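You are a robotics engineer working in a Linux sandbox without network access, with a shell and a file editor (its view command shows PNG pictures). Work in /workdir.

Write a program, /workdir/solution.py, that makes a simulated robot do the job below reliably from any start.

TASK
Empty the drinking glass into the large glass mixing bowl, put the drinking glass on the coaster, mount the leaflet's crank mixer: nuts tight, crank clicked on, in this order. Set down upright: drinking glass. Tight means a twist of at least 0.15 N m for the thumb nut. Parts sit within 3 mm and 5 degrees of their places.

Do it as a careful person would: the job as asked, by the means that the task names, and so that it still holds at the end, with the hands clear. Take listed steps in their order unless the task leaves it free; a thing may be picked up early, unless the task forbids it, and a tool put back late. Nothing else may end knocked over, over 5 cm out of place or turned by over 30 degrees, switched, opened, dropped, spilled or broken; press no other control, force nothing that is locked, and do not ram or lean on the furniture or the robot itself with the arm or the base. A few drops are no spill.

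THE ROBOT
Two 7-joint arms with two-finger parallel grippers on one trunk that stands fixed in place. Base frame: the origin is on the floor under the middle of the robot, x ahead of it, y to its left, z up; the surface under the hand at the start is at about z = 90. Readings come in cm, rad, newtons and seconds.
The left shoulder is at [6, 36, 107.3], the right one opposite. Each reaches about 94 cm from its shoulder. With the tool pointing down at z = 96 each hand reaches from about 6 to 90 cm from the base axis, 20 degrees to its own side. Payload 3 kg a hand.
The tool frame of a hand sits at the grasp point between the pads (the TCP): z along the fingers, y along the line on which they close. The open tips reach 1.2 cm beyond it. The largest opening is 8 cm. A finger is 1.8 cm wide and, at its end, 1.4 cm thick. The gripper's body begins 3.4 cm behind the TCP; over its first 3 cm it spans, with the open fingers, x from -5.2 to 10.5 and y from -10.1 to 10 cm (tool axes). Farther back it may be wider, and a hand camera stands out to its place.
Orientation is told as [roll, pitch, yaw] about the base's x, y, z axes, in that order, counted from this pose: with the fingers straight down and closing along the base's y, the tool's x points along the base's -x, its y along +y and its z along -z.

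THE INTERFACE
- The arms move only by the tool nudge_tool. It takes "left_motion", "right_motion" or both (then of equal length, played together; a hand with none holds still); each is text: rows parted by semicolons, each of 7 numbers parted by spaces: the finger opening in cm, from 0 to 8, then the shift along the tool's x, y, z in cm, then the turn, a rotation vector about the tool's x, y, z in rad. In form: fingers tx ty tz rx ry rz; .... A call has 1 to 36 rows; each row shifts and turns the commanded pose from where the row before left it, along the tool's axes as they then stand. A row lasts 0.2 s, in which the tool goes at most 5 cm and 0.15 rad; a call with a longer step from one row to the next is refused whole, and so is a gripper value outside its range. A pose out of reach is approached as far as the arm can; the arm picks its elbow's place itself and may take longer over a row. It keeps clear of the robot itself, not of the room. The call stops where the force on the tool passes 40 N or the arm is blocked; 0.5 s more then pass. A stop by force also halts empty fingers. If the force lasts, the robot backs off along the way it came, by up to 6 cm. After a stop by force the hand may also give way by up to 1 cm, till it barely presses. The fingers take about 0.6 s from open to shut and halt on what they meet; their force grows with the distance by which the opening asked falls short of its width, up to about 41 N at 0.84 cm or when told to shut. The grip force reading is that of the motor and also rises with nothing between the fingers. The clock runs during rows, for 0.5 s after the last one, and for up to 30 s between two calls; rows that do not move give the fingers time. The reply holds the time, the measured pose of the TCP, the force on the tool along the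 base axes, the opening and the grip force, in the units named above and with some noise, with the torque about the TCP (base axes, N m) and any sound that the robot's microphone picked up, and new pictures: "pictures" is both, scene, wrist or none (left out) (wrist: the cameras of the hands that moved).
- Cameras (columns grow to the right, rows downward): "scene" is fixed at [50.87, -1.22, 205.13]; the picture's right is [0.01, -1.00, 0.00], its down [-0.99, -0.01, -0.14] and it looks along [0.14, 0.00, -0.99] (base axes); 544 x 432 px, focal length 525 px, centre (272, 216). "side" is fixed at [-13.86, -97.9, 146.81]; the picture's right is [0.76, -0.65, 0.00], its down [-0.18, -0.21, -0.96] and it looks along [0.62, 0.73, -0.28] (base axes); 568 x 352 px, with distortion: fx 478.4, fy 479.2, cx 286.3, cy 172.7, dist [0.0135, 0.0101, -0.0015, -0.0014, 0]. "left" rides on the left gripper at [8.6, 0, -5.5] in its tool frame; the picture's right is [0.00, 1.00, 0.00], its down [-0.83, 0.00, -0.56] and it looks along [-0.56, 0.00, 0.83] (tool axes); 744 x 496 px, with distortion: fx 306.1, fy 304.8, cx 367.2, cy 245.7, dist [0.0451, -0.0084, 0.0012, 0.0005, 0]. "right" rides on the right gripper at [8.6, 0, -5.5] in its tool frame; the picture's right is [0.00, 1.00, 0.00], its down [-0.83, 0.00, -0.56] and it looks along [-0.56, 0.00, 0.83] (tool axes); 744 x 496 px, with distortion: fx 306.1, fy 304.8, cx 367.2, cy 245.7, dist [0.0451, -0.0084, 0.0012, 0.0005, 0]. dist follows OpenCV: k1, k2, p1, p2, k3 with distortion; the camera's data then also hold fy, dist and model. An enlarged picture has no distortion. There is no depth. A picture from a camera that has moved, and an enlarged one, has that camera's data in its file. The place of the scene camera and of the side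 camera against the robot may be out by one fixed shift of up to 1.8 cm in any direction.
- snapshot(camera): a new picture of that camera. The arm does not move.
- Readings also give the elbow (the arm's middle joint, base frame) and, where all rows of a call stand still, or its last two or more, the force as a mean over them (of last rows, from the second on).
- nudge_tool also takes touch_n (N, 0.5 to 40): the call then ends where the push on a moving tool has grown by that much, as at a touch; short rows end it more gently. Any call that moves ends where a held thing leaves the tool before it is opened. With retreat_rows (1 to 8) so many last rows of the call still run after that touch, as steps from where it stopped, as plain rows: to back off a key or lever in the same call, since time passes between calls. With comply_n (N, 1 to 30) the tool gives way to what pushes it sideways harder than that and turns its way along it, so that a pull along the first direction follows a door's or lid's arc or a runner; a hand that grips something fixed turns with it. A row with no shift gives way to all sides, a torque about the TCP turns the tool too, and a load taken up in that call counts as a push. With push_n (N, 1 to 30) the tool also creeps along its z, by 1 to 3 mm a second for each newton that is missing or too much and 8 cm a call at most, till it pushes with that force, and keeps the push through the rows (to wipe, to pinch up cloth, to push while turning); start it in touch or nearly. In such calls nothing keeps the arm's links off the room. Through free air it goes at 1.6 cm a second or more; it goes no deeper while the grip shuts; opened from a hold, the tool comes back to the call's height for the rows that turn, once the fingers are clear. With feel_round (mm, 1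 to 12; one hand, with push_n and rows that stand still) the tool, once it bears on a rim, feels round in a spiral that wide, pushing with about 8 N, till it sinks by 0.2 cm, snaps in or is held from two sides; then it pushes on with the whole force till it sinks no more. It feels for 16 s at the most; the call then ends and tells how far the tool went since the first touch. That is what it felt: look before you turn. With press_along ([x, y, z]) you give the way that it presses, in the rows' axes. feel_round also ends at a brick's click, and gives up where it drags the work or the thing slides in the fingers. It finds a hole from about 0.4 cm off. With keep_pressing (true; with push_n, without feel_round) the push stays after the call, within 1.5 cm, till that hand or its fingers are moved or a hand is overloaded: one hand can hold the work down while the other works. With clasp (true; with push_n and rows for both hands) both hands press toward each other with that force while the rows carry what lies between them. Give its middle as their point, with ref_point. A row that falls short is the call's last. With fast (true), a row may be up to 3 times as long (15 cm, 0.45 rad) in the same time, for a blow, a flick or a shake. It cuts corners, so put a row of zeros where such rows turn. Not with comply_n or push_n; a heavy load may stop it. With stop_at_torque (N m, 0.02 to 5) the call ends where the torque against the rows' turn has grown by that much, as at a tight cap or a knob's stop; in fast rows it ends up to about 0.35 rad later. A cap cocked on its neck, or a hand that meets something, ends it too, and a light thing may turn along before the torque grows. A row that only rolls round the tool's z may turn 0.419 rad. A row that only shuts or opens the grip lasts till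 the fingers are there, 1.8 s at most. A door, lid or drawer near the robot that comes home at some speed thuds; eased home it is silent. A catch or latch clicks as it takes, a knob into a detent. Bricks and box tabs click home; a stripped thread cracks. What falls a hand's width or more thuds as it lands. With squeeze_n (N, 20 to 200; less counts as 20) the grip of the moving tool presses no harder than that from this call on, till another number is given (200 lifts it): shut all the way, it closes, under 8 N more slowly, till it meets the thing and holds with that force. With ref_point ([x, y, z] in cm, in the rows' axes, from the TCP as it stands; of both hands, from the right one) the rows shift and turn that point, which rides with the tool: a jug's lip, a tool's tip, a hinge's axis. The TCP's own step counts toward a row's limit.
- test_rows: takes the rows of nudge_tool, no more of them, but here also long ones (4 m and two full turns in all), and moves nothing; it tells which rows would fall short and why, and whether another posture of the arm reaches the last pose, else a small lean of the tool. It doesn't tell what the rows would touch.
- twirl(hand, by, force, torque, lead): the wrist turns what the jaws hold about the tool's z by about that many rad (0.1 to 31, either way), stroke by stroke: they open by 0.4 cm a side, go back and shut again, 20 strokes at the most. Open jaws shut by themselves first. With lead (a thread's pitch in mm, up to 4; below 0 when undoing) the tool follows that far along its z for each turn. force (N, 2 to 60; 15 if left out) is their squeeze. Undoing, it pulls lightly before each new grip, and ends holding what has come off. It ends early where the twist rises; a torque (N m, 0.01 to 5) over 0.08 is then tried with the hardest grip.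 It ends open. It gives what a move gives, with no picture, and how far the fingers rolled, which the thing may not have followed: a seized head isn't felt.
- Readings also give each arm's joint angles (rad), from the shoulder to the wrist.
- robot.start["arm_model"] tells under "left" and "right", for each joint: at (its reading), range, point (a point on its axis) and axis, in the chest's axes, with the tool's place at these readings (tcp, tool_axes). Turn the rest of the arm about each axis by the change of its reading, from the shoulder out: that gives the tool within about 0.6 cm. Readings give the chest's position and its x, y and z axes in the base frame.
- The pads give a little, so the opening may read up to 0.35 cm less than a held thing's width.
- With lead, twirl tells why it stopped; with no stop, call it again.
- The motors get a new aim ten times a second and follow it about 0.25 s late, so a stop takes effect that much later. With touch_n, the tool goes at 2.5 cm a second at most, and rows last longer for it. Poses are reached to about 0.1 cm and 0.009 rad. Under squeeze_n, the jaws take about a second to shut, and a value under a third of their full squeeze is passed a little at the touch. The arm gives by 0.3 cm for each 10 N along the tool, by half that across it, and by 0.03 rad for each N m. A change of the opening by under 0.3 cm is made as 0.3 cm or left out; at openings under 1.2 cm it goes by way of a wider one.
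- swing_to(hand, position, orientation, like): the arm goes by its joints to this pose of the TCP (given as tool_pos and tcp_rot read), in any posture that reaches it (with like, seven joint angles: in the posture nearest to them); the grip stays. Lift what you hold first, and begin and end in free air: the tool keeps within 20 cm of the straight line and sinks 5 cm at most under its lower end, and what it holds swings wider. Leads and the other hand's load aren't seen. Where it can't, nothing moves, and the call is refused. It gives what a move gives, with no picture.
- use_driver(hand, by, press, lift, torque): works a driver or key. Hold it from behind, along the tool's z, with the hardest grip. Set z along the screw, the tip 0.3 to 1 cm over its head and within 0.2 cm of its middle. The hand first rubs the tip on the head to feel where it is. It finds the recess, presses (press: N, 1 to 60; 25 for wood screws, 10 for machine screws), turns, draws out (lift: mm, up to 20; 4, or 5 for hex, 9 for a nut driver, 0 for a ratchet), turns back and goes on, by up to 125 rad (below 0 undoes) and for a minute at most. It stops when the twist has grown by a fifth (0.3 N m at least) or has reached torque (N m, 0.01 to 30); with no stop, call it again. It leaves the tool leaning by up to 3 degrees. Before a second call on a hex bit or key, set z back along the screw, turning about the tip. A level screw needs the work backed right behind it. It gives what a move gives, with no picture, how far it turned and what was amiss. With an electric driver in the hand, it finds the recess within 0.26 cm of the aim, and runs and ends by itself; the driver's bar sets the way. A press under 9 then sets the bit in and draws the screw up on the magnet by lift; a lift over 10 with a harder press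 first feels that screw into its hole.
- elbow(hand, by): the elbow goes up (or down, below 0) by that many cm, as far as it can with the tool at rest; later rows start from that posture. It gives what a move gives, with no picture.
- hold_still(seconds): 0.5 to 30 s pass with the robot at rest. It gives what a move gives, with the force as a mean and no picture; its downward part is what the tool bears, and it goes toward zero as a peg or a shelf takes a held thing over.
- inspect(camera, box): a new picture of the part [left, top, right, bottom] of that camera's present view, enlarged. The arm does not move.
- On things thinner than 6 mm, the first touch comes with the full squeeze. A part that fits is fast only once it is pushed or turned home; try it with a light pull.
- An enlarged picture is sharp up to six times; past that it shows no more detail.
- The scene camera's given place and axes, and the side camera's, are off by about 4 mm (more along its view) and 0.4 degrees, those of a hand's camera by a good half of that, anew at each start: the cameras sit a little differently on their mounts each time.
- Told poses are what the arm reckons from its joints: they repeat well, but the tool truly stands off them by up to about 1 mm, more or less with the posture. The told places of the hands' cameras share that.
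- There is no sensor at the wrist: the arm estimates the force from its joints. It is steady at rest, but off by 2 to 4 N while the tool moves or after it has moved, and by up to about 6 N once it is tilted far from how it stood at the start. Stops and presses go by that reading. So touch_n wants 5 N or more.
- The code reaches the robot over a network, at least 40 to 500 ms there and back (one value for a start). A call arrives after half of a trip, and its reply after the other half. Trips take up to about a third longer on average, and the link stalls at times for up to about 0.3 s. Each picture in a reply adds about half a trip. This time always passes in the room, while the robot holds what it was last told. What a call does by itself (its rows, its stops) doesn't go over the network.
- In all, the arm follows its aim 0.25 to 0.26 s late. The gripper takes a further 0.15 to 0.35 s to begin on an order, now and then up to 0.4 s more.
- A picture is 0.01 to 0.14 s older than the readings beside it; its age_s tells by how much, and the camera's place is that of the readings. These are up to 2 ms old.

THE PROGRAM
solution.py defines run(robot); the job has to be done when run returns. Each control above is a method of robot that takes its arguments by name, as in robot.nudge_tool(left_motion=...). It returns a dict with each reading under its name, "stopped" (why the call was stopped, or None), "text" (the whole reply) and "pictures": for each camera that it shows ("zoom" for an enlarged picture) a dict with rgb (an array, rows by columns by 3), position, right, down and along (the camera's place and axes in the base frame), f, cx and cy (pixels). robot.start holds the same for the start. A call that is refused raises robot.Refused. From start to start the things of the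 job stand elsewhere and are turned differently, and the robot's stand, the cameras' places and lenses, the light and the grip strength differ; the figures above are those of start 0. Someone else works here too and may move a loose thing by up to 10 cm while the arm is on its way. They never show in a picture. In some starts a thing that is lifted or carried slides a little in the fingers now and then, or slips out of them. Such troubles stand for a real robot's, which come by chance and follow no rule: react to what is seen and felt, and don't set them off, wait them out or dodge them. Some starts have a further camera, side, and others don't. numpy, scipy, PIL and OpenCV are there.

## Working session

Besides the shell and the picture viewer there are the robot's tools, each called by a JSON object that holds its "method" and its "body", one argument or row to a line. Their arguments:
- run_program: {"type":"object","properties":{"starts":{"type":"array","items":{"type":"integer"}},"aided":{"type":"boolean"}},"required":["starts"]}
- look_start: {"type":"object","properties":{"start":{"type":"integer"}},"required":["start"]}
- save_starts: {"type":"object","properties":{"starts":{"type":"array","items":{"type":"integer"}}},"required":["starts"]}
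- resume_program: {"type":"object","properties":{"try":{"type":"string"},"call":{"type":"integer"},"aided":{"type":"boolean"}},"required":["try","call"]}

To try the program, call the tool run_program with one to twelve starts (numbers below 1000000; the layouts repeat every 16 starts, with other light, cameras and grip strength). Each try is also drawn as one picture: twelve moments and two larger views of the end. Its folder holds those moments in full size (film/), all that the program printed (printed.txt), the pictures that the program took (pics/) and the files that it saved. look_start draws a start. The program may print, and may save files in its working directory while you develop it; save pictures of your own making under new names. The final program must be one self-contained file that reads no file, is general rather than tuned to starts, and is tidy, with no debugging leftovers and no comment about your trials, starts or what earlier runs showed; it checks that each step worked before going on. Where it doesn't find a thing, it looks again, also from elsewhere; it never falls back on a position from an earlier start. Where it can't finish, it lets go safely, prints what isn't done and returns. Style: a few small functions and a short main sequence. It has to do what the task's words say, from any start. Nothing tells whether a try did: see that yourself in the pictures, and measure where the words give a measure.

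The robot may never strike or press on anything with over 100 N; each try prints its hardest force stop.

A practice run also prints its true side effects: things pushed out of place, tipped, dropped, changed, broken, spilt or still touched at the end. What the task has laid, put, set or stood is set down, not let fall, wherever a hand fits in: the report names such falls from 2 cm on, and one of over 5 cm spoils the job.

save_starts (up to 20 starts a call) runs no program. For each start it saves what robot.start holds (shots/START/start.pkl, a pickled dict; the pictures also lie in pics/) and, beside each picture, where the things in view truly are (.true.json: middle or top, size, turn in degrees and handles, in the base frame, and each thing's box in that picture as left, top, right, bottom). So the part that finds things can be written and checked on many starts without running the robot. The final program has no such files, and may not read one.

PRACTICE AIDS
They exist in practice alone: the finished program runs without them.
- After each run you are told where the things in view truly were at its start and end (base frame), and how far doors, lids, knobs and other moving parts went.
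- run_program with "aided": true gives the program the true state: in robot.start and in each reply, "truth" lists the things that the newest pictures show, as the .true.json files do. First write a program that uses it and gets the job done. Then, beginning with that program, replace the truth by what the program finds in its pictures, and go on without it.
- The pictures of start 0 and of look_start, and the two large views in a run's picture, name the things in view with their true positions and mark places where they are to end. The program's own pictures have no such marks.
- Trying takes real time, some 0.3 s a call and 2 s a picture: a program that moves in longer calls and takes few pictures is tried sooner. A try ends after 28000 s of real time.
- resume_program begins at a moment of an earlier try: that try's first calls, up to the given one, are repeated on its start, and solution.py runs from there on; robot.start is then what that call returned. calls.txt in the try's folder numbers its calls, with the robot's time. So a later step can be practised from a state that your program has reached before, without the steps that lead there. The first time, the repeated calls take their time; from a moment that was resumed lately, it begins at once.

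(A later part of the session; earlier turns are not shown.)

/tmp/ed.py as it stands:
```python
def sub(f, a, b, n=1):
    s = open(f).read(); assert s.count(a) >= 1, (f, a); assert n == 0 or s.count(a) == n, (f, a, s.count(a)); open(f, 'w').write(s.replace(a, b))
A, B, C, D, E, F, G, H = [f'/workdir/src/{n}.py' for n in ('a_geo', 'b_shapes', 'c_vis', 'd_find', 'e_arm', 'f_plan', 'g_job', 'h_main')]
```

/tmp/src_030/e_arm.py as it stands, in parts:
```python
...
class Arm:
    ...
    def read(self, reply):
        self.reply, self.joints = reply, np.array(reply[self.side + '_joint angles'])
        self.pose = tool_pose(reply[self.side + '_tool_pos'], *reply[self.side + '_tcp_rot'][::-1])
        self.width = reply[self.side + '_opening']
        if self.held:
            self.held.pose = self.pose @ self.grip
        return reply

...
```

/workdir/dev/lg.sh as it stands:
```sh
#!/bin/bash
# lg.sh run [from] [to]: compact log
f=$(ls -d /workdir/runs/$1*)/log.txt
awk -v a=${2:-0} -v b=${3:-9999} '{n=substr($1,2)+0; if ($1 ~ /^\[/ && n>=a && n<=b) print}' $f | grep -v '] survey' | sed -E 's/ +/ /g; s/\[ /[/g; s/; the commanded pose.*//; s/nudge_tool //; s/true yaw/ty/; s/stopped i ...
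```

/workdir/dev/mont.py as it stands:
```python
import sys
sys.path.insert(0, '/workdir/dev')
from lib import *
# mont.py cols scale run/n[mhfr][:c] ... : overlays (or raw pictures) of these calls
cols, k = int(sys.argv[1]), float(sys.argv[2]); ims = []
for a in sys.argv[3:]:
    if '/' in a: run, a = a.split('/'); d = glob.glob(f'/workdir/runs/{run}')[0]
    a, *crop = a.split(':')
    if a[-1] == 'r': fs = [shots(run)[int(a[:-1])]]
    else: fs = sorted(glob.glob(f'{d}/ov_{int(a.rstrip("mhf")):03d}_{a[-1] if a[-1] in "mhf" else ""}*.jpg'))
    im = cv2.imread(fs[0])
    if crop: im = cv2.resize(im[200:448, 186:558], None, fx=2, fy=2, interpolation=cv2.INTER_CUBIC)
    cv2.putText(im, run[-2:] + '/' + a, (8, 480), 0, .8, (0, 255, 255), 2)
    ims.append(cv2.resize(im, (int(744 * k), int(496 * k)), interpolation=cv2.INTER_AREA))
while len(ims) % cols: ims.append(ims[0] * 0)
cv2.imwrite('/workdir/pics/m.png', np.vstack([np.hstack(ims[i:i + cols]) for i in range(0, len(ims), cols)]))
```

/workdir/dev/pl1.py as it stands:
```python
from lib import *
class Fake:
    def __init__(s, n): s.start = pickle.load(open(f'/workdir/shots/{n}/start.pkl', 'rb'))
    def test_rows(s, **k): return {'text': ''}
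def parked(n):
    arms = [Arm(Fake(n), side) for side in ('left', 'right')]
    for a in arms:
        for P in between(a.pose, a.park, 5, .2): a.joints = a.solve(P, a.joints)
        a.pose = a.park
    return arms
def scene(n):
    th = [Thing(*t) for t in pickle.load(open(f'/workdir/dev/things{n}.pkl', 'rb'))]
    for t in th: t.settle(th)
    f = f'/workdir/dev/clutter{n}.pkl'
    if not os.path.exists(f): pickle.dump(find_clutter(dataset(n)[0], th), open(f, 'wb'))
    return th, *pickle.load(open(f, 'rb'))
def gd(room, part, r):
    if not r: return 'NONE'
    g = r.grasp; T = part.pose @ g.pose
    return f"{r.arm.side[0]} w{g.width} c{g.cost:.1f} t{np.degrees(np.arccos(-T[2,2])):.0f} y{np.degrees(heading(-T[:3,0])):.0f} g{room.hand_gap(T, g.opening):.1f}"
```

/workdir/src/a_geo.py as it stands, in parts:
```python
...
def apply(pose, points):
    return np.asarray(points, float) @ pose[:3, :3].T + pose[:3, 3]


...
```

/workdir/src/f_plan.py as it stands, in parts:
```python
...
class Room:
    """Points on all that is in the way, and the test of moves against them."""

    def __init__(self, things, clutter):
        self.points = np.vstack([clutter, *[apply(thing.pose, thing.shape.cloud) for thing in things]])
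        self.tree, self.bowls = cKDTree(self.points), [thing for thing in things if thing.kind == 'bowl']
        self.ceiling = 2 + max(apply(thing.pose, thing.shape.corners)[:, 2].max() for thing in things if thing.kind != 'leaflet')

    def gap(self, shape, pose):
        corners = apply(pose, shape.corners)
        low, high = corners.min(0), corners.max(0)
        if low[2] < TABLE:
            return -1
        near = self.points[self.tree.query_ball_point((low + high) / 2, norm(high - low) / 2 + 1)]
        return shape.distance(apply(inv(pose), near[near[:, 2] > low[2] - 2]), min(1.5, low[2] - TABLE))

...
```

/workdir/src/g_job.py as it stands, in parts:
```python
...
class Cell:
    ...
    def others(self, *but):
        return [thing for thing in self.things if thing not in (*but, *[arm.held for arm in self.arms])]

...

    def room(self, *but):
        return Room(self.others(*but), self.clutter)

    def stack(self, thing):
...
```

View /workdir/runs/033_start104/film.png

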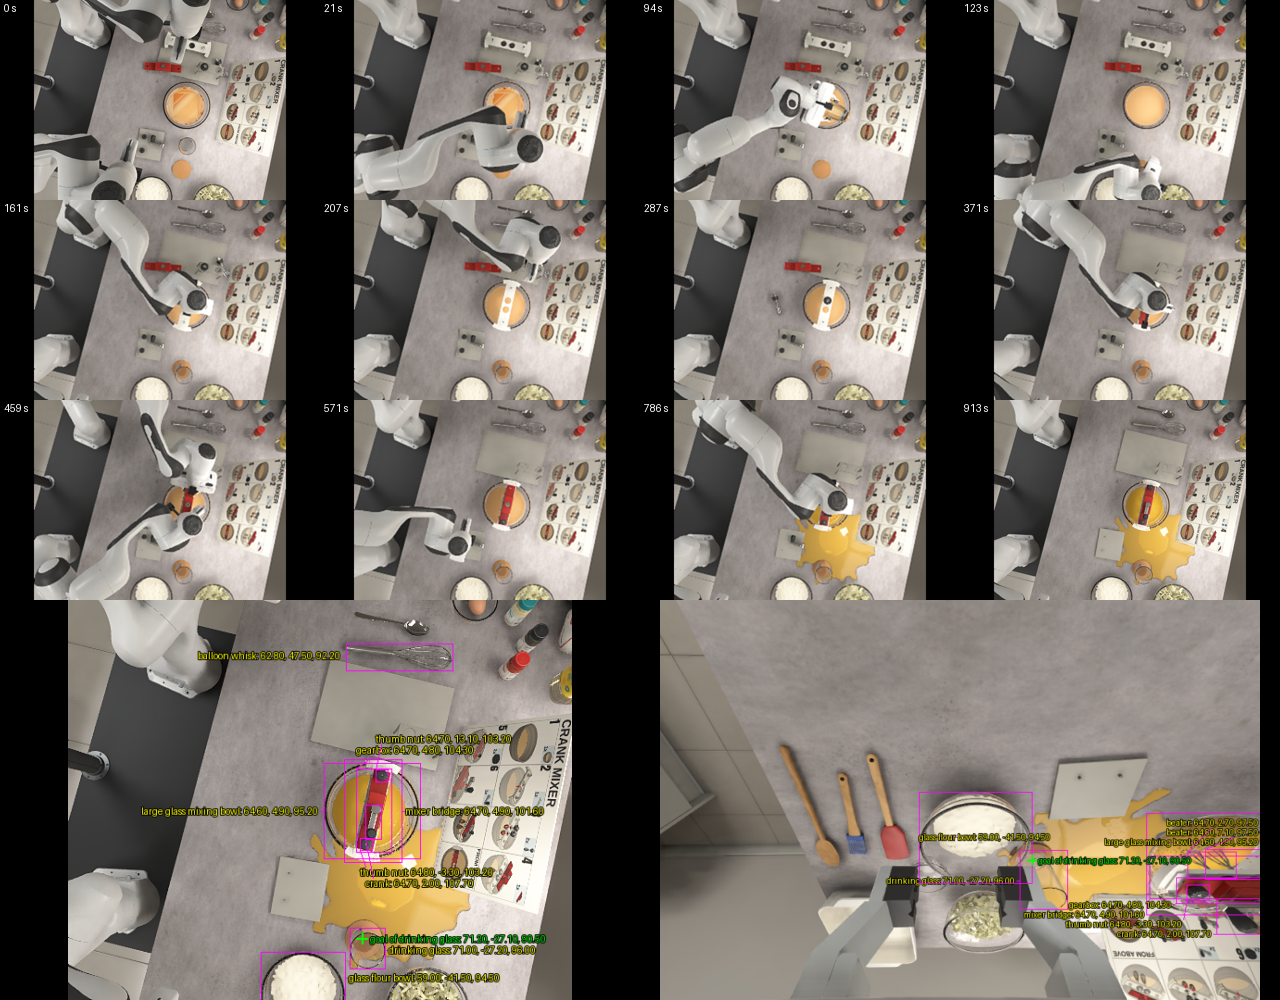

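```bash
cd /workdir; grep -n "====" runs/033_start104/log.txt runs/033_start107/log.txt | cut -c1-120; W=220 dev/lg.sh 033_start104 320 440
```

```text
runs/033_start104/log.txt:1:[0] ==== step 0 pour clock 0 real 0
runs/033_start104/log.txt:14:[52] ==== step 1 mount glass clock 108.6 real 457
runs/033_start104/log.txt:22:[64] ==== step 2 mount bridge clock 125.0 real 501
runs/033_start104/log.txt:39:[96] ==== step 3 mount beater clock 173.8 real 590
runs/033_start104/log.txt:57:[128] ==== step 4 mount beater 2 clock 232.5 real 848
runs/033_start104/log.txt:89:[188] ==== step 5 slide_back clock 331.4 real 1470
runs/033_start104/log.txt:90:[188] ==== step 6 mount gearbox clock 331.4 real 1470
runs/033_start104/log.txt:108:[218] ==== step 7 mount nut clock 375.1 real 1686
runs/033_start104/log.txt:126:[248] ==== step 8 screw clock 415.8 real 1858
runs/033_start104/log.txt:160:[316] ==== step 9 mount nut 2 clock 546.2 real 2402
runs/033_start104/log.txt:177:[346] ==== step 10 screw clock 589.1 real 2584
runs/033_start104/log.txt:218:[449] ==== step 11 centre gearbox clock 762.4 real 3864
runs/033_start104/log.txt:230:[472] ==== step 12 mount crank clock 802.1 real 4052
runs/033_start104/log.txt:267:[538] ==== step 13 slide_back clock 903.1 real 4497
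runs/033_start104/log.txt:268:[538] ==== step 14 centre crank clock 903.1 real 4497
runs/033_start104/log.txt:272:[542] ==== step 15 withdraw clock 906.6 real 4513
runs/033_start107/log.txt:1:[0] ==== step 0 pour clock 0 real 0
runs/033_start107/log.txt:14:[52] ==== step 1 mount glass clock 106.3 real 722
runs/033_start107/log.txt:23:[64] ==== step 2 mount bridge clock 123.1 real 825
runs/033_start107/log.txt:53:[112] ==== step 3 mount beater clock 195.5 real 981
runs/033_start107/log.txt:83:[185] ==== step 4 mount beater 2 clock 305.1 real 1430
runs/033_start107/log.txt:123:[284] ==== step 5 slide_back clock 480.3 real 2397
runs/033_start107/log.txt:124:[284] ==== step 6 mount gearbox clock 480.3 real 2397
runs/033_start107/log.txt:156:[334] ==== step 7 mount nut clock 560.4 real 2779
runs/033_start107/log.txt:182:[376] ==== step 8 screw clock 611.5 real 3033
runs/033_start107/log.txt:216:[444] ==== step 9 mount nut 2 clock 739.1 real 3520
runs/033_start107/log.txt:233:[474] ==== step 10 screw clock 781.5 real 3672
runs/033_start107/log.txt:274:[575] ==== step 11 centre gearbox clock 942.2 real 4844
runs/033_start107/log.txt:295:[617] ==== step 12 mount crank clock 1012.8 real 5109
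runs/033_start107/log.txt:343:[729] ==== step 13 slide_back clock 1175.2 real 5670
runs/033_start107/log.txt:344:[729] ==== step 14 centre crank clock 1175.2 real 5670
runs/033_start107/log.txt:356:[752] ==== step 15 withdraw clock 1211.7 real 5792
[321] planned in 0 s
[321] approach nut right w 2.65 use 2 [48.48 -15.35 92.25] lean 0 yaw 0 None
[324] meas nut [0.63] n1 moved 0.09 at [48.57 -15.38 91.6 ] yaw 0.1 tilt 0.0 ERR [0.07 0.02 0. ] ty -86.0 tilt 0
[327] meas nut [0.67] n2 moved 0.02 at [48.57 -15.38 91.6 ] yaw 0.1 tilt 0.0 ERR [0.07 0.02 0. ] ty -86.0 tilt 0
[328] at [48.6 -15.41 92.2 ] lean 0 yaw -0 q [-1.17 -0.43 1.65 2.44 0.64 0.77 -0.01]
[330] meas nut [0.59, 0.32, 0.2, 0.19, 0.59, 0.59, 0.21, 0.59, 0.0, -0.3, 0.19, 0.28, 0.35, 0.3, 0.23, -0.25, 0.41, 0.24, -0.31, 0.28, 0.46, 0.32, -0.11, 0.25, 0.34] n1 moved 0.05 at [48.52 -15.41 91.6 ] yaw 0.1 tilt 0.0
[330] closed 2.6 33.8
[332] held nut [0.69, 0.69, 0.71] 0.71 slid 0.01 w 2.6 at [48.51 -15.43 97.44] yaw 0.1 tilt 0.0 ERR [0.01 -0.03 0.04] ty -86.0 tilt 0
[334] lower nut on bridge [64.91 13.07 104.44] lean 0 yaw 0
[336] held nut [0.69, 0.69, 0.7] 0.7 slid 0.01 w 2.6 at [64.87 9.58 106.01] yaw 0.1 tilt 0.0 ERR [-0.03 -0.02 0.01] ty -86.0 tilt 0
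[338] held nut [0.7, 0.71, 0.72] 0.72 slid 0.01 w 2.6 at [64.82 13.06 106.1 ] yaw -0.4 tilt 0.0 ERR [0.02 -0.04 -0. ] ty -86.0 tilt 0
[338] meas bridge [0.77] n2 moved 0.13 at [64.89 4.97 101.65] yaw -90.0 tilt 0.0 ERR [0.09 -0.03 0.05] ty -90.0 tilt 0
[343] held nut [0.65, 0.7, 0.71] 0.71 slid 0.07 w 2.6 at [64.86 13.13 103.87] yaw 0.1 tilt 0.1 ERR [-0.04 -0.07 0.07] ty -86.0 tilt 0
[343] lowered True off [-0.03 -0.04 0.04] dist 0.06 q [-2. -1.03 2.13 0.87 0.81 1.56 0.44]
[346] meas nut [0.73] n1 moved 0.03 at [64.89 13.14 103.83] yaw 0.0 tilt 0.0 ERR [-0.01 -0.06 0.03] ty -86.0 tilt 0
[346] put done
[346] ==== step 10 screw clock 589.1 real 2584
[347] approach gearbox right w 4.8 use 1 [64.9 -2.53 101.73] lean 25 yaw 90 None
[350] TROUBLE in locate the gearbox is not where it was [0.11, 0.08, 0.14, 0.14, 0.11, 0.14, 0.13]
[350] nuts [((0.4), np.True_), ((1.0), False)] [[67.7, 2.5, 108.8], [67.4, -10.4, 98.7]]
[350] PRINT the gearbox is not where it was
[350] LETGO
[355] swing right
[384] approach gearbox right w 4.8 use 1 [64.9 -2.53 101.73] lean 25 yaw 90 None
[387] meas gearbox [0.53, 0.43, 0.53, 0.53, 0.53, 0.52, 0.49] n1 moved 0.80 at [64.77 4.94 104.38] yaw 94.0 tilt 0.0 ERR [0.07 0.24 0.08] ty 94.0 tilt 0
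[390] meas gearbox [0.54, 0.54, 0.54, 0.54, 0.54, 0.54, 0.54] n2 moved 0.07 at [64.75 4.92 104.38] yaw 94.2 tilt 0.0 ERR [0.05 0.22 0.08] ty 94.0 tilt 0
[391] at [65.29 -2.52 101.71] lean 25 yaw 95 q [0.21 0.39 0.25 1.76 0.41 0.88 -1.46]
[393] meas gearbox [0.55, 0.56, 0.53, 0.54, 0.55, 0.55, 0.55] n1 moved 0.26 at [64.69 4.82 104.38] yaw 95.0 tilt 0.0 ERR [-0.01 0.12 0.08] ty 94.0 tilt 0
[393] closed 4.76 34.4
[394] approach nut left w 2.65 use 2 [63.97 12.99 104.48] lean 0 yaw -5 None
[397] meas nut [0.64] n1 moved 0.25 at [64.21 13.07 103.83] yaw 5.0 tilt 0.0 ERR [0.11 0.07 0.03] ty -82.0 tilt 0
[400] meas nut [0.71] n2 moved 0.03 at [64.24 13.07 103.83] yaw 5.0 tilt 0.0 ERR [0.14 0.07 0.03] ty -82.0 tilt 0
[401] at [64.21 13.03 104.49] lean 0 yaw -5 q [0.95 0.31 -0.64 1.79 0.21 1.1 0.15]
[404] left {} [64.22, 13.07, 104.36] F [0.8, 0.4, 2.6] op 2.6 [[0.35, -0.08, 0.02]]
[405] stroke ((0.076), 0.4, 0.27) False q7 -2.88
[408] left {} [64.21, 13.08, 104.27] F [0.0, 1.2, -0.6] op 2.58 [[0.31, -0.1, 0.09]]
[409] stroke ((0.076), 0.4, 0.27) False q7 -2.97
[412] left {} [64.21, 13.07, 104.2] F [0.3, -1.5, -0.7] op 2.63 [[0.28, -0.1, -0.14]]
[413] stroke ((0.076), 0.4, 0.27) False q7 -2.98
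[416] left {} [64.23, 13.07, 104.15] F [-0.7, -1.2, 0.0] op 2.63 [[0.37, -0.24, -0.15]]
[417] stroke ((0.076), 0.4, 0.27) False q7 -2.97
[420] left {} [64.26, 13.06, 104.03] F [1.6, -1.7, 0.5] op 2.6 [[0.31, 0.1, -0.1]]
[421] stroke ((0.076), 0.4, 0.27) False q7 -2.96
[424] left {} [64.2, 13.06, 103.97] F [0.1, -1.0, 1.1] op 2.58 [[0.18, -0.03, -0.13]]
[425] stroke ((0.076), 0.4, 0.27) False q7 -2.98
[428] left {} [64.24, 13.07, 103.93] F [-1.1, -0.2, 0.0] op 2.58 [[0.16, -0.23, -0.21]]
[429] stroke ((0.076), 0.4, 0.27) False q7 -2.97
[432] left {} [64.23, 13.11, 103.79] F [-1.6, -1.1, -0.4] op 2.58 ['r 14: TORQUE
[433] stroke ((0.06800000000004613), 0.4, 0.27) True q7 -2.94
[436] left {} [64.26, 13.12, 103.76] F [0.0, 0.3, 0.1] op 2.58 ['r 3: TORQUE
[437] stroke (0, 0.1, 0.3) True q7 1.63
[440] left {} [64.31, 13.15, 103.76] F [-1.8, 1.3, 1.0] op 2.58 ['r 4: TORQUE
```

```bash
cd /workdir; sed -n '346,356p' runs/033_start104/calls.txt | cut -c1-900; python dev/mont.py 2 1 033_start104/346r 033_start104/350r; W=220 dev/lg.sh 033_start107 474 520 | head -30
```

```text
346 589.2 s snapshot
347 589.6 s test_rows
348 590.8 s nudge_tool
349 594.5 s nudge_tool
350 594.6 s snapshot
351 597.3 s hold_still
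352 597.4 s test_rows
353 601.2 s nudge_tool
354 602.0 s nudge_tool
355 607.5 s swing_to
356 608.7 s nudge_tool
[474] meas nut [0.74] n1 moved 0.07 at [69.85 8.04 103.83] yaw 1.3 tilt 0.0 ERR [0.05 -0.06 0.03] ty -91.0 tilt 0
[474] put done
[474] ==== step 10 screw clock 781.5 real 3672
[475] approach gearbox right w 4.8 use 1 [70.27 -7.63 101.73] lean 25 yaw 91 None
[478] TROUBLE in locate the gearbox is not where it was [0.04, 0.12, 0.06, 0.04, 0.05, 0.06, 0.08]
[478] nuts [((0.4), np.True_), ((1.0), False)] [[73.6, -15.4, 98.7], [74.6, -2.4, 108.8]]
[478] PRINT the gearbox is not where it was
[478] LETGO
[510] approach gearbox right w 4.8 use 1 [70.27 -7.63 101.73] lean 25 yaw 91 None
[513] meas gearbox [0.32, 0.28, 0.27, 0.34, 0.29, 0.36, 0.32] n1 moved 0.87 at [70.05 -0.44 104.38] yaw -84.6 tilt 0.0 ERR [0.05 -0.24 0.08] ty -79.0 tilt 0
[515] right [70.75, -8.34, 102.8] F [-1.6, 0.4, 0.5] op 6.39 ["r 17: TOUCH
[516] meas gearbox [0.52, 0.42, 0.45, 0.52, 0.43, 0.45, 0.48] n2 moved 1.15 at [70.04 -0.2 104.38] yaw -78.5 tilt 0.0 ERR [-0.06 -0. 0.08] ty -79.0 tilt 0
[517] at [71.6 -7.67 101.64] lean 25 yaw 102 q [-0.39 0.78 0.96 1.49 -0.2 1.07 -1.31]
[519] meas gearbox [0.55, 0.5, 0.51, 0.5, 0.33, 0.54, 0.55] n1 moved 0.37 at [70. -0.28 104.38] yaw -76.9 tilt 0.0 ERR [-0.1 -0.18 0.08] ty -78.0 tilt 0
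[519] closed 4.76 39.7
[520] approach nut left w 2.65 use 2 [68.14 7.7 104.48] lean 0 yaw 3 None
```

View /workdir/pics/m.png

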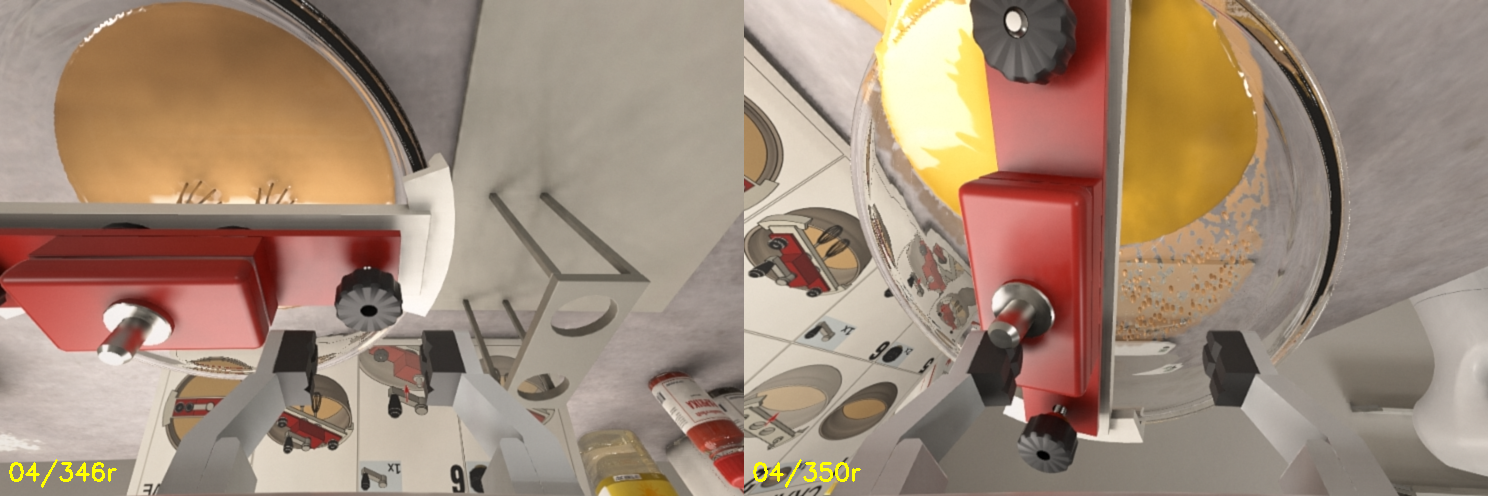

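```bash
cd /workdir; W=220 dev/lg.sh 033_start107 444 474 | grep -E "approach|  at |lower"; echo; for s in 96 97 98 99 100 102 103 104 105 106 107; do echo -n "$s: "; grep -A30 "step 9" runs/033_start$s/log.txt | grep -m1 lowered | sed 's/.*q //'; done; ls runs/033_start104/film | head -20 | tr '\n' ' '
```

```text
[449] approach nut right w 2.65 use 2 [53.78 -27.52 92.25] lean 0 yaw 0 None
[462] lower nut on bridge [69.82 8.13 104.5 ] lean 0 yaw 2
[471] lowered True off [-0.05 -0.08 -0.04] dist 0.11 q [0.5 0.91 0.24 0.76 -0.19 1.49 0.65]

96: [ 0.44  0.78  0.17  1.   -0.24  1.21  0.62]
97: [ 0.77  0.02 -0.54  2.12  0.02  1.    0.36]
98: [ 0.5   0.71  0.08  1.1  -0.06  1.34  0.56]
99: [-0.11  0.69  0.64  1.24 -0.41  1.33  0.5 ]
100: [ 0.05  0.33  0.17  1.7  -0.06  1.11  0.23]
102: [ 0.37  0.74  0.29  1.06 -0.19  1.36  1.32]
103: [ 0.92  0.55 -0.41  1.41  0.22  1.23  0.5 ]
104: [-2.   -1.03  2.13  0.87  0.81  1.56  0.44]
105: [ 0.48  0.71  0.38  1.14 -0.39  1.22  0.89]
106: [-0.21  0.53  0.69  1.52 -0.35  1.22  0.55]
107: [ 0.5   0.91  0.24  0.76 -0.19  1.49  0.65]
00_0s.png 01_21s.png 02_94s.png 03_123s.png 04_161s.png 05_207s.png 06_287s.png 07_371s.png 08_459s.png 09_571s.png 10_786s.png 11_913s.png 
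```

```bash
cd /workdir; cat > /tmp/e2.py <<'EOF'
exec(open('/tmp/ed.py').read())
sub(F, '''    """Points on all that is in the way, and the test of moves against them."""

    def __init__(self, things, clutter):
        self.points = np.vstack([clutter, *[apply(thing.pose, thing.shape.cloud) for thing in things]])
''', '''    """Points on all that is in the way, and the test of moves against them.

    handled: things that the hand may come close to. ceiling: the level at which it passes over them and all else."""

    def __init__(self, things, clutter, handled=()):
        self.points = np.vstack([clutter, *[apply(thing.pose, thing.shape.cloud) for thing in things if thing not in handled]])
''')
sub(F, '''[thing for thing in things if thing.kind == 'bowl']
''', '''[thing for thing in things if thing.kind == 'bowl' and thing not in handled]
''')
sub(G, '''    def room(self, *but):
        return Room(self.others(*but), self.clutter)
''', '''    def room(self, *handled):
        return Room(self.others(), self.clutter, handled)
''')
EOF
python /tmp/e2.py; grep -n "Room(" src/*.py dev/*.py | cut -c1-150; W=210 dev/lg.sh 033_start101 128 300 | cut -c1-210
```

```text
src/g_job.py:56:        return Room(self.others(), self.clutter, handled)
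dev/pl2.py:10:    return min([(Room([t, Thing('nut', shift(0,0,90))], np.zeros((0,3))).hand_gap(tool, op), t.kind) for t in th if t is not part])[1]
dev/pl2.py:19:    room = Room([t for t in th if t is not part], np.zeros((0, 3)))
dev/w5.py:7:    c = make(n); out = []; true = Room([c.all('coaster')[0]], wh)
[130] swing right
[132] planned in 2 s
[132] approach beater left w 1.8 use 1 [79.36 23.94 94.23] lean 43 yaw 107 None
[135] meas beater [0.65] n1 moved 0.33 at [82.57 23.3 92.11] yaw -162.6 tilt 82.7 ERR [-0.03 -0. -0.09] ty 107.0 tilt 83
[138] meas beater [0.65] n2 moved 0.07 at [82.56 23.29 92.05] yaw -162.6 tilt 82.6 ERR [-0.04 -0.01 -0.15] ty 107.0 tilt 83
[139] at [79.44 24.06 93.98] lean 44 yaw 105 q [0.02 0.78 -0.03 1.33 0.87 1.2 1.36]
[140] TROUBLE in close the fingers have no good hold on the beater [0.65]
[140] PRINT the fingers have no good hold on the beater
[140] LETGO
[175] planned in 2 s
[175] approach beater left w 1.8 use 1 [80.16 23.49 93.89] lean 56 yaw 113 None
[178] meas beater [0.59, 0.57, 0.56, 0.58, 0.43, 0.35, 0.43, 0.33, 0.34] n1 moved 0.57 at [83.64 22.72 92.13] yaw -164.1 tilt 82.7 ERR [-0.06 0.22 0.13] ty 106.0 tilt 81
[181] meas beater [0.66] n2 moved 0.54 at [83.62 22.57 91.85] yaw -164.4 tilt 80.6 ERR [-0.08 0.07 -0.15] ty 106.0 tilt 81
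[182] at [80.19 23.57 93.61] lean 57 yaw 118 q [0.15 0.81 -0.24 1.39 1.29 1.26 1.25]
[184] meas beater [0.67] n1 moved 0.16 at [83.69 22.5 91.83] yaw -164.4 tilt 80.6 ERR [-0.01 -0. -0.17] ty 106.0 tilt 81
[184] closed 1.68 36.3
[184] TROUBLE in take there is no way to lift the beater [0.67]
[184] PRINT there is no way to lift the beater
[184] LETGO
[216] planned in 3 s
[216] PRINT no hand can get at the beater
[216] LETGO
[245] planned in 7 s
[245] PRINT no hand can get at the beater
[245] LETGO
[274] planned in 8 s
[274] PRINT no hand can get at the beater
[274] ABORT
[274] end clock 428.8 real 2316
```

```bash
cd /workdir; W=210 dev/lg.sh 033_start98 96 400 | grep -v "meas bridge" | cut -c1-210 | head -70
```

```text
[96] put done
[96] ==== step 3 mount beater clock 199.6 real 907
[99] planned in 7 s
[99] approach beater left w 1.4 use 2 [73.87 14.66 102.98] lean 0 yaw -0 None
[102] meas beater [0.59, 0.59, 0.59, 0.43, 0.44, 0.58, 0.59, 0.6, 0.59] n1 moved 0.21 at [74. 14.63 97.27] yaw -0.1 tilt 1.2 ERR [0.2 -0.07 -0.13] ty -90.0 tilt 0
[105] meas beater [0.63] n2 moved 0.10 at [73.97 14.64 97.35] yaw -0.1 tilt 1.2 ERR [0.17 -0.06 -0.05] ty -90.0 tilt 0
[106] at [73.85 14.66 103.06] lean 1 yaw -0 q [0.26 0.54 0.06 1.42 -0.04 1.17 0.32]
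[108] meas beater [0.63] n1 moved 0.13 at [74. 14.69 97.33] yaw -0.1 tilt 0.3 ERR [0.2 -0.01 -0.07] ty -90.0 tilt 0
[108] closed 1.29 40.8
[110] held beater [0.6, 0.61, 0.63] 0.63 slid 0.01 w 1.29 at [73.96 14.73 107.8 ] yaw -0.1 tilt 0.3 ERR [0.26 0.03 0. ] ty -90.0 tilt 0
[112] lower beater on bridge [69.68 -2.94 103.3 ] lean 1 yaw 0
[114] held beater [0.57, 0.59, 0.62] 0.62 slid 0.01 w 1.29 at [69.84 -2.93 108.12] yaw 0.4 tilt 0.3 ERR [0.24 -0.03 -0.08] ty -90.0 tilt 1
[120] held beater [0.64, 0.64, 0.66] 0.66 slid 0.01 w 1.29 at [69.82 -2.88 99.92] yaw 0.4 tilt 0.3 ERR [0.22 0.02 -0.08] ty -90.0 tilt 0
[125] held beater [0.65, 0.65, 0.65] 0.65 slid 0.00 w 1.29 at [69.94 -2.91 97.5 ] yaw 0.4 tilt 0.4 ERR [0.24 -0.01 0. ] ty -90.0 tilt 1
[125] lowered True off [0.05 -0.03 -0.05] dist 0.14 q [0.48 0.68 0.11 1.19 -0.07 1.25 0.59]
[128] meas beater [0.74] n1 moved 0.21 at [69.73 -2.89 97.56] yaw 0.6 tilt 0.7 ERR [0.03 0.01 0.06] ty -90.0 tilt 0
[128] put done
[128] ==== step 4 mount beater 2 clock 264.3 real 1173
[132] planned in 1 s
[132] approach beater left w 1.8 use 1 [85.46 21.4 94.26] lean 21 yaw -88 None
[135] meas beater [0.53, 0.53, 0.51, 0.51, 0.53, 0.43, 0.53, 0.38, 0.35] n1 moved 0.19 at [82.23 21.38 92.16] yaw 168.2 tilt 90.9 ERR [0.03 0.08 0.16] ty 79.0 tilt 92
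[138] meas beater [0.63] n2 moved 0.37 at [82.23 21.14 92.03] yaw 168.3 tilt 92.1 ERR [0.03 -0.16 0.03] ty 79.0 tilt 92
[139] at [85.55 21.2 94.1 ] lean 21 yaw -87 q [0.19 1.15 -0.26 0.64 0.61 1.39 -1.55]
[141] meas beater [0.36, 0.36, 0.36, 0.33, 0.34, 0.41, 0.37, 0.67, 0.28] n1 moved 2.64 at [82.24 20.03 92.03] yaw 179.9 tilt 92.2 ERR [0.04 -0.17 0.03] ty 94.0 tilt 92
[141] TROUBLE in close the fingers have no good hold on the beater [0.36, 0.36, 0.36, 0.33, 0.34, 0.41, 0.37, 0.67, 0.28]
[141] PRINT the fingers have no good hold on the beater
[141] LETGO
[171] PRINT the beater is not to be seen
[171] LETGO
[190] swing left
[206] planned in 1 s
[206] approach beater left w 3.7 use 1 [86.23 20.57 93.12] lean 10 yaw -166 None
[209] meas beater [0.38, 0.39, 0.36, 0.3, 0.38, 0.39, 0.39, 0.33, 0.29] n1 moved 0.31 at [82.33 20.32 92.27] yaw 4.8 tilt 88.7 ERR [0.23 0.12 0.27] ty 94.0 tilt 92
[212] meas beater [0.48, 0.45, 0.43, 0.43, 0.49, 0.55, 0.55, 0.38, 0.32] n2 moved 0.51 at [82.18 20.12 92.04] yaw -179.1 tilt 90.7 ERR [0.08 -0.08 0.04] ty 94.0 tilt 92
[213] at [85.85 20.64 92.85] lean 10 yaw -167 q [0.17 1.26 -0.1 0.42 0.26 1.43 -2.79]
[215] meas beater [0.52, 0.52, 0.52, 0.52, 0.58, 0.57, 0.57, 0.45, 0.4] n1 moved 0.40 at [82.08 20.05 92.06] yaw -177.0 tilt 91.9 ERR [-0.02 -0.25 0.06] ty 94.0 tilt 93
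[215] closed 3.57 40.7
[215] TROUBLE in take there is no way to lift the beater [0.52, 0.52, 0.52, 0.52, 0.58, 0.57, 0.57, 0.45, 0.4]
[215] PRINT there is no way to lift the beater
[215] LETGO
[251] planned in 2 s
[251] approach beater left w 1.8 use 1 [85.09 21.34 93.95] lean 28 yaw -70 None
[254] meas beater [0.6, 0.61, 0.6, 0.6, 0.6, 0.61, 0.61, 0.4, 0.43] n1 moved 0.21 at [82.23 20.11 91.99] yaw -176.7 tilt 92.2 ERR [0.13 -0.19 -0.01] ty 94.0 tilt 92
[257] meas beater [0.63] n2 moved 0.09 at [82.23 20.13 91.99] yaw -176.6 tilt 92.5 ERR [0.13 -0.17 -0.01] ty 94.0 tilt 92
[258] at [85.25 21.31 93.83] lean 27 yaw -71 q [2.72 -1.16 -2.17 1.07 -0.48 1.04 -0.99]
[260] meas beater [0.37, 0.42, 0.37, 0.37, 0.34, 0.36, 0.43, 0.67, 0.29] n1 moved 2.37 at [82.44 19.19 92.04] yaw -164.9 tilt 92.9 ERR [0.14 -0.11 0.04] ty 109.0 tilt 93
[260] TROUBLE in close the fingers have no good hold on the beater [0.37, 0.42, 0.37, 0.37, 0.34, 0.36, 0.43, 0.67, 0.29]
[260] PRINT the fingers have no good hold on the beater
[260] LETGO
[280] swing left
[292] PRINT the beater is not to be seen
[292] LETGO
[297] swing right
[331] planned in 1 s
[331] approach beater left w 3.7 use 1 [86.2 20.65 92.83] lean 10 yaw 9 None
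[334] meas beater [0.59, 0.59, 0.6, 0.6, 0.59, 0.58, 0.59, 0.28, 0.35] n1 moved 0.48 at [82.34 19.23 91.91] yaw 19.3 tilt 88.2 ERR [0.04 -0.17 -0.09] ty 109.0 tilt 92
[337] meas beater [0.65] n2 moved 0.20 at [82.39 19.26 91.88] yaw 17.7 tilt 89.8 ERR [0.09 -0.14 -0.12] ty 109.0 tilt 92
[338] at [85.96 20.68 92.62] lean 10 yaw 10 q [0.22 1.07 -0.13 0.8 0.28 1.2 0.23]
[340] meas beater [0.64] n1 moved 0.15 at [82.41 19.36 91.91] yaw -159.8 tilt 90.7 ERR [0.11 -0.04 -0.09] ty 110.0 tilt 92
[340] closed 3.6 40.8
[342] held beater [0.67, 0.68, 0.66] 0.68 slid 0.01 w 3.6 at [81.12 22.56 98.54] yaw -172.5 tilt 90.9 ERR [0.12 -0.04 -0.16] ty 110.0 tilt 93
[348] lower beater on table [44.1 19.92 92.82] lean 12 yaw 20
[350] held beater [0.64, 0.64, 0.64] 0.64 slid 0.02 w 3.6 at [40.98 17.99 93.68] yaw 31.2 tilt 84.7 ERR [0.18 0.09 -0.12] ty 118.0 tilt 86
[355] held beater [0.59, 0.6, 0.6] 0.6 slid 0.02 w 3.6 at [40.99 18.02 91.53] yaw 25.8 tilt 84.9 ERR [0.19 0.02 -0.07] ty 119.0 tilt 86
[355] lowered True off [0.05 0.05 -0.22] dist 0.24 q [0.51 -0.2 -0.12 2.81 0.01 0.32 0.7 ]
[358] meas beater [0.63] n1 moved 0.27 at [40.79 18.02 91.55] yaw 30.0 tilt 84.3 ERR [-0.01 0.02 -0.05] ty 119.0 tilt 86
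[358] put done
[361] planned in 0 s
[361] approach beater left w 1.4 use 2 [45.65 20.87 92.6 ] lean 19 yaw -150 None
[364] meas beater [0.56, 0.54, 0.49, 0.56, 0.56, 0.56, 0.54, 0.46, 0.42] n1 moved 0.30 at [40.81 17.91 91.7 ] yaw 30.4 tilt 86.3 ERR [0.01 -0.09 0.1 ] ty 119.0 tilt 86
```

```bash
cd /workdir; python dev/mont.py 2 1 033_start101/135m 033_start101/138m 033_start101/181m 033_start101/184m; cat dev/off.py; sed -n 1,60p dev/syn.py
```

```text
"""Offline views of a run's pictures."""
from lib import *
class Run:
    def __init__(s, run):
        s.S = shots(run); s.calls = sorted(s.S); side = lambda n: 'left' if 'left' in os.path.basename(s.S[n]) else 'right'; s.side = side
        s.C = {sd: calib([load(s.S[n]) for n in s.calls[:8] if side(n) == sd])[0] for sd in ('left', 'right')}
    def view(s, n, g=8): return view_of(load(s.S[n]), s.C[s.side(n)], g)
    def survey(s, first): return [s.view(n) for n in [n for n in s.calls if n >= first][:8]]
def desc(t): return f"{t.kind}:{t.score:.2f}@{t.at.round(1)} t{np.degrees(np.arccos(np.clip(t.pose[2,2],-1,1))):.0f}"
"""Whole job on made-up layouts with a kinematic robot and perfect sight."""
import lib
from pl1 import *
import copy, traceback
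G = lib.__dict__
def layout(seed):
    rng = np.random.default_rng(abs(seed)); n = seed % 16
    th, clutter, places = scene(n); mb = next(t for t in th if t.kind == 'mixer board'); O = mb.at[:2] - (60, 23)
    if seed < 0: return n, th, clutter, places
    def clear(t, pose, gap):
        pts = apply(pose, t.shape.cloud)
        if pts[:, 0].min() < 30: return False
        if cKDTree(clutter[:, :2]).query(pts[:, :2])[0].min() < gap + .5: return False
        for o in th:
            if o is t or o.kind in ('mixer board', 'crank board') and t.kind in ('beater', 'crank', 'gearbox', 'bridge') and o.kind != 'mixer board': continue
            c = apply(o.pose, o.shape.cloud)
            if o.kind == 'mixer board' and t.kind in ('beater', 'gearbox', 'bridge'): c = c[c[:, 2] > 91.2]
            k = 3 if t.kind == 'beater' and 'bowl' in o.kind or o.kind == 'mixer board' and t.kind == 'beater' else 2
            if cKDTree(c[:, :k]).query(pts[:, :k])[0].min() < gap: return False
            if o.kind in ('bowl', 'side bowl', 'coaster', 'glass') and norm(pts[:, :2] - o.at[:2], axis=1).min() < (7 if 'bowl' in o.kind else 5): return False
        return True
    def scatter(t, xs, ys, rest, gap=1.0, spin=pi):
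        for _ in range(300):
            pose = shift(rng.uniform(*xs) + O[0], rng.uniform(*ys) + O[1], TABLE) @ resting(t.kind, turn(Z, rng.uniform(-spin, spin)) @ rest)
            if clear(t, pose, gap):
                t.pose = pose
                on = (abs(apply(inv(mb.pose), apply(pose, t.shape.corners))[:, :2]) < (17, 11.5)).all(1).any()
                if on and t.kind in ('beater', 'gearbox', 'bridge') or t.kind == 'crank': t.pose = shift(z=.8) @ pose
                return
    K = lambda k: [t for t in th if t.kind == k]
    if rng.random() < .3: scatter(K('bowl')[0], (42, 64), (-8, 4), shift(), 1.5, 0)
    scatter(K('glass')[0], (57, 73), (-28, -13), shift(), 1.5)
    if rng.random() < .25: scatter(K('bridge')[0], (42, 70), (8, 35), shift(), 1, 1)
    if rng.random() < .5: scatter(K('gearbox')[0], (42, 70), (-10, 25), shift(), 1)
    for b in K('beater'):
        if rng.random() < .8: scatter(b, (43, 79), (-10, 32), turn(Y, 1.48), 0.7); b.settle([])
    cb = K('crank board')[0].at[:2] - O
    if rng.random() < .8: scatter(K('crank')[0], (cb[0] - 1, cb[0] + 6), (cb[1] - 6, cb[1] + 6), turn(X, rng.choice([1.43, -1.43])), 0.6)
    clouds = [apply(t.pose, t.shape.cloud) for t in th]
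    places = np.array(list(product(range(35, 58, 2), range(-32, 33, 2))))
    space = cKDTree(np.vstack([clutter, *clouds])[:, :2]).query(places)[0]
    return n, th, clutter, places[space > min(9, space.max() - 1)]
def send(arm, rows, **o):
    pose, goal = arm.pose, arm.pose
    for r in rows:
        goal = goal @ shift(*r[:3]) @ turn(r[3:]); q = arm.solve(goal, arm.joints)
        if q is not None: arm.joints, pose = q, goal
        elif arm.stretch(goal) < 83 and arm.stretch(goal) > 78: pose = goal
    arm.pose = pose; arm.width = arm.opening or arm.grasp.width; arm.reply = {'stopped': None, 'text': 'snap'}
    if arm.held: arm.held.pose = arm.pose @ arm.grip
    return arm.reply
def reaches(arm, way):
    q = arm.joints
    for a, b in zip([arm.pose, *way], way):
        for p in between(a, b, 5, .3):
            if (q := arm.solve(p, q)) is None: return False
    return True
def swing_home(arm): arm.pose, arm.joints = arm.park, arm.home
def new_cell(seed):
    n, *rest = layout(seed); c = Cell(Fake(n)); c.arms = parked(n); c.things, c.clutter, c.places = rest
```

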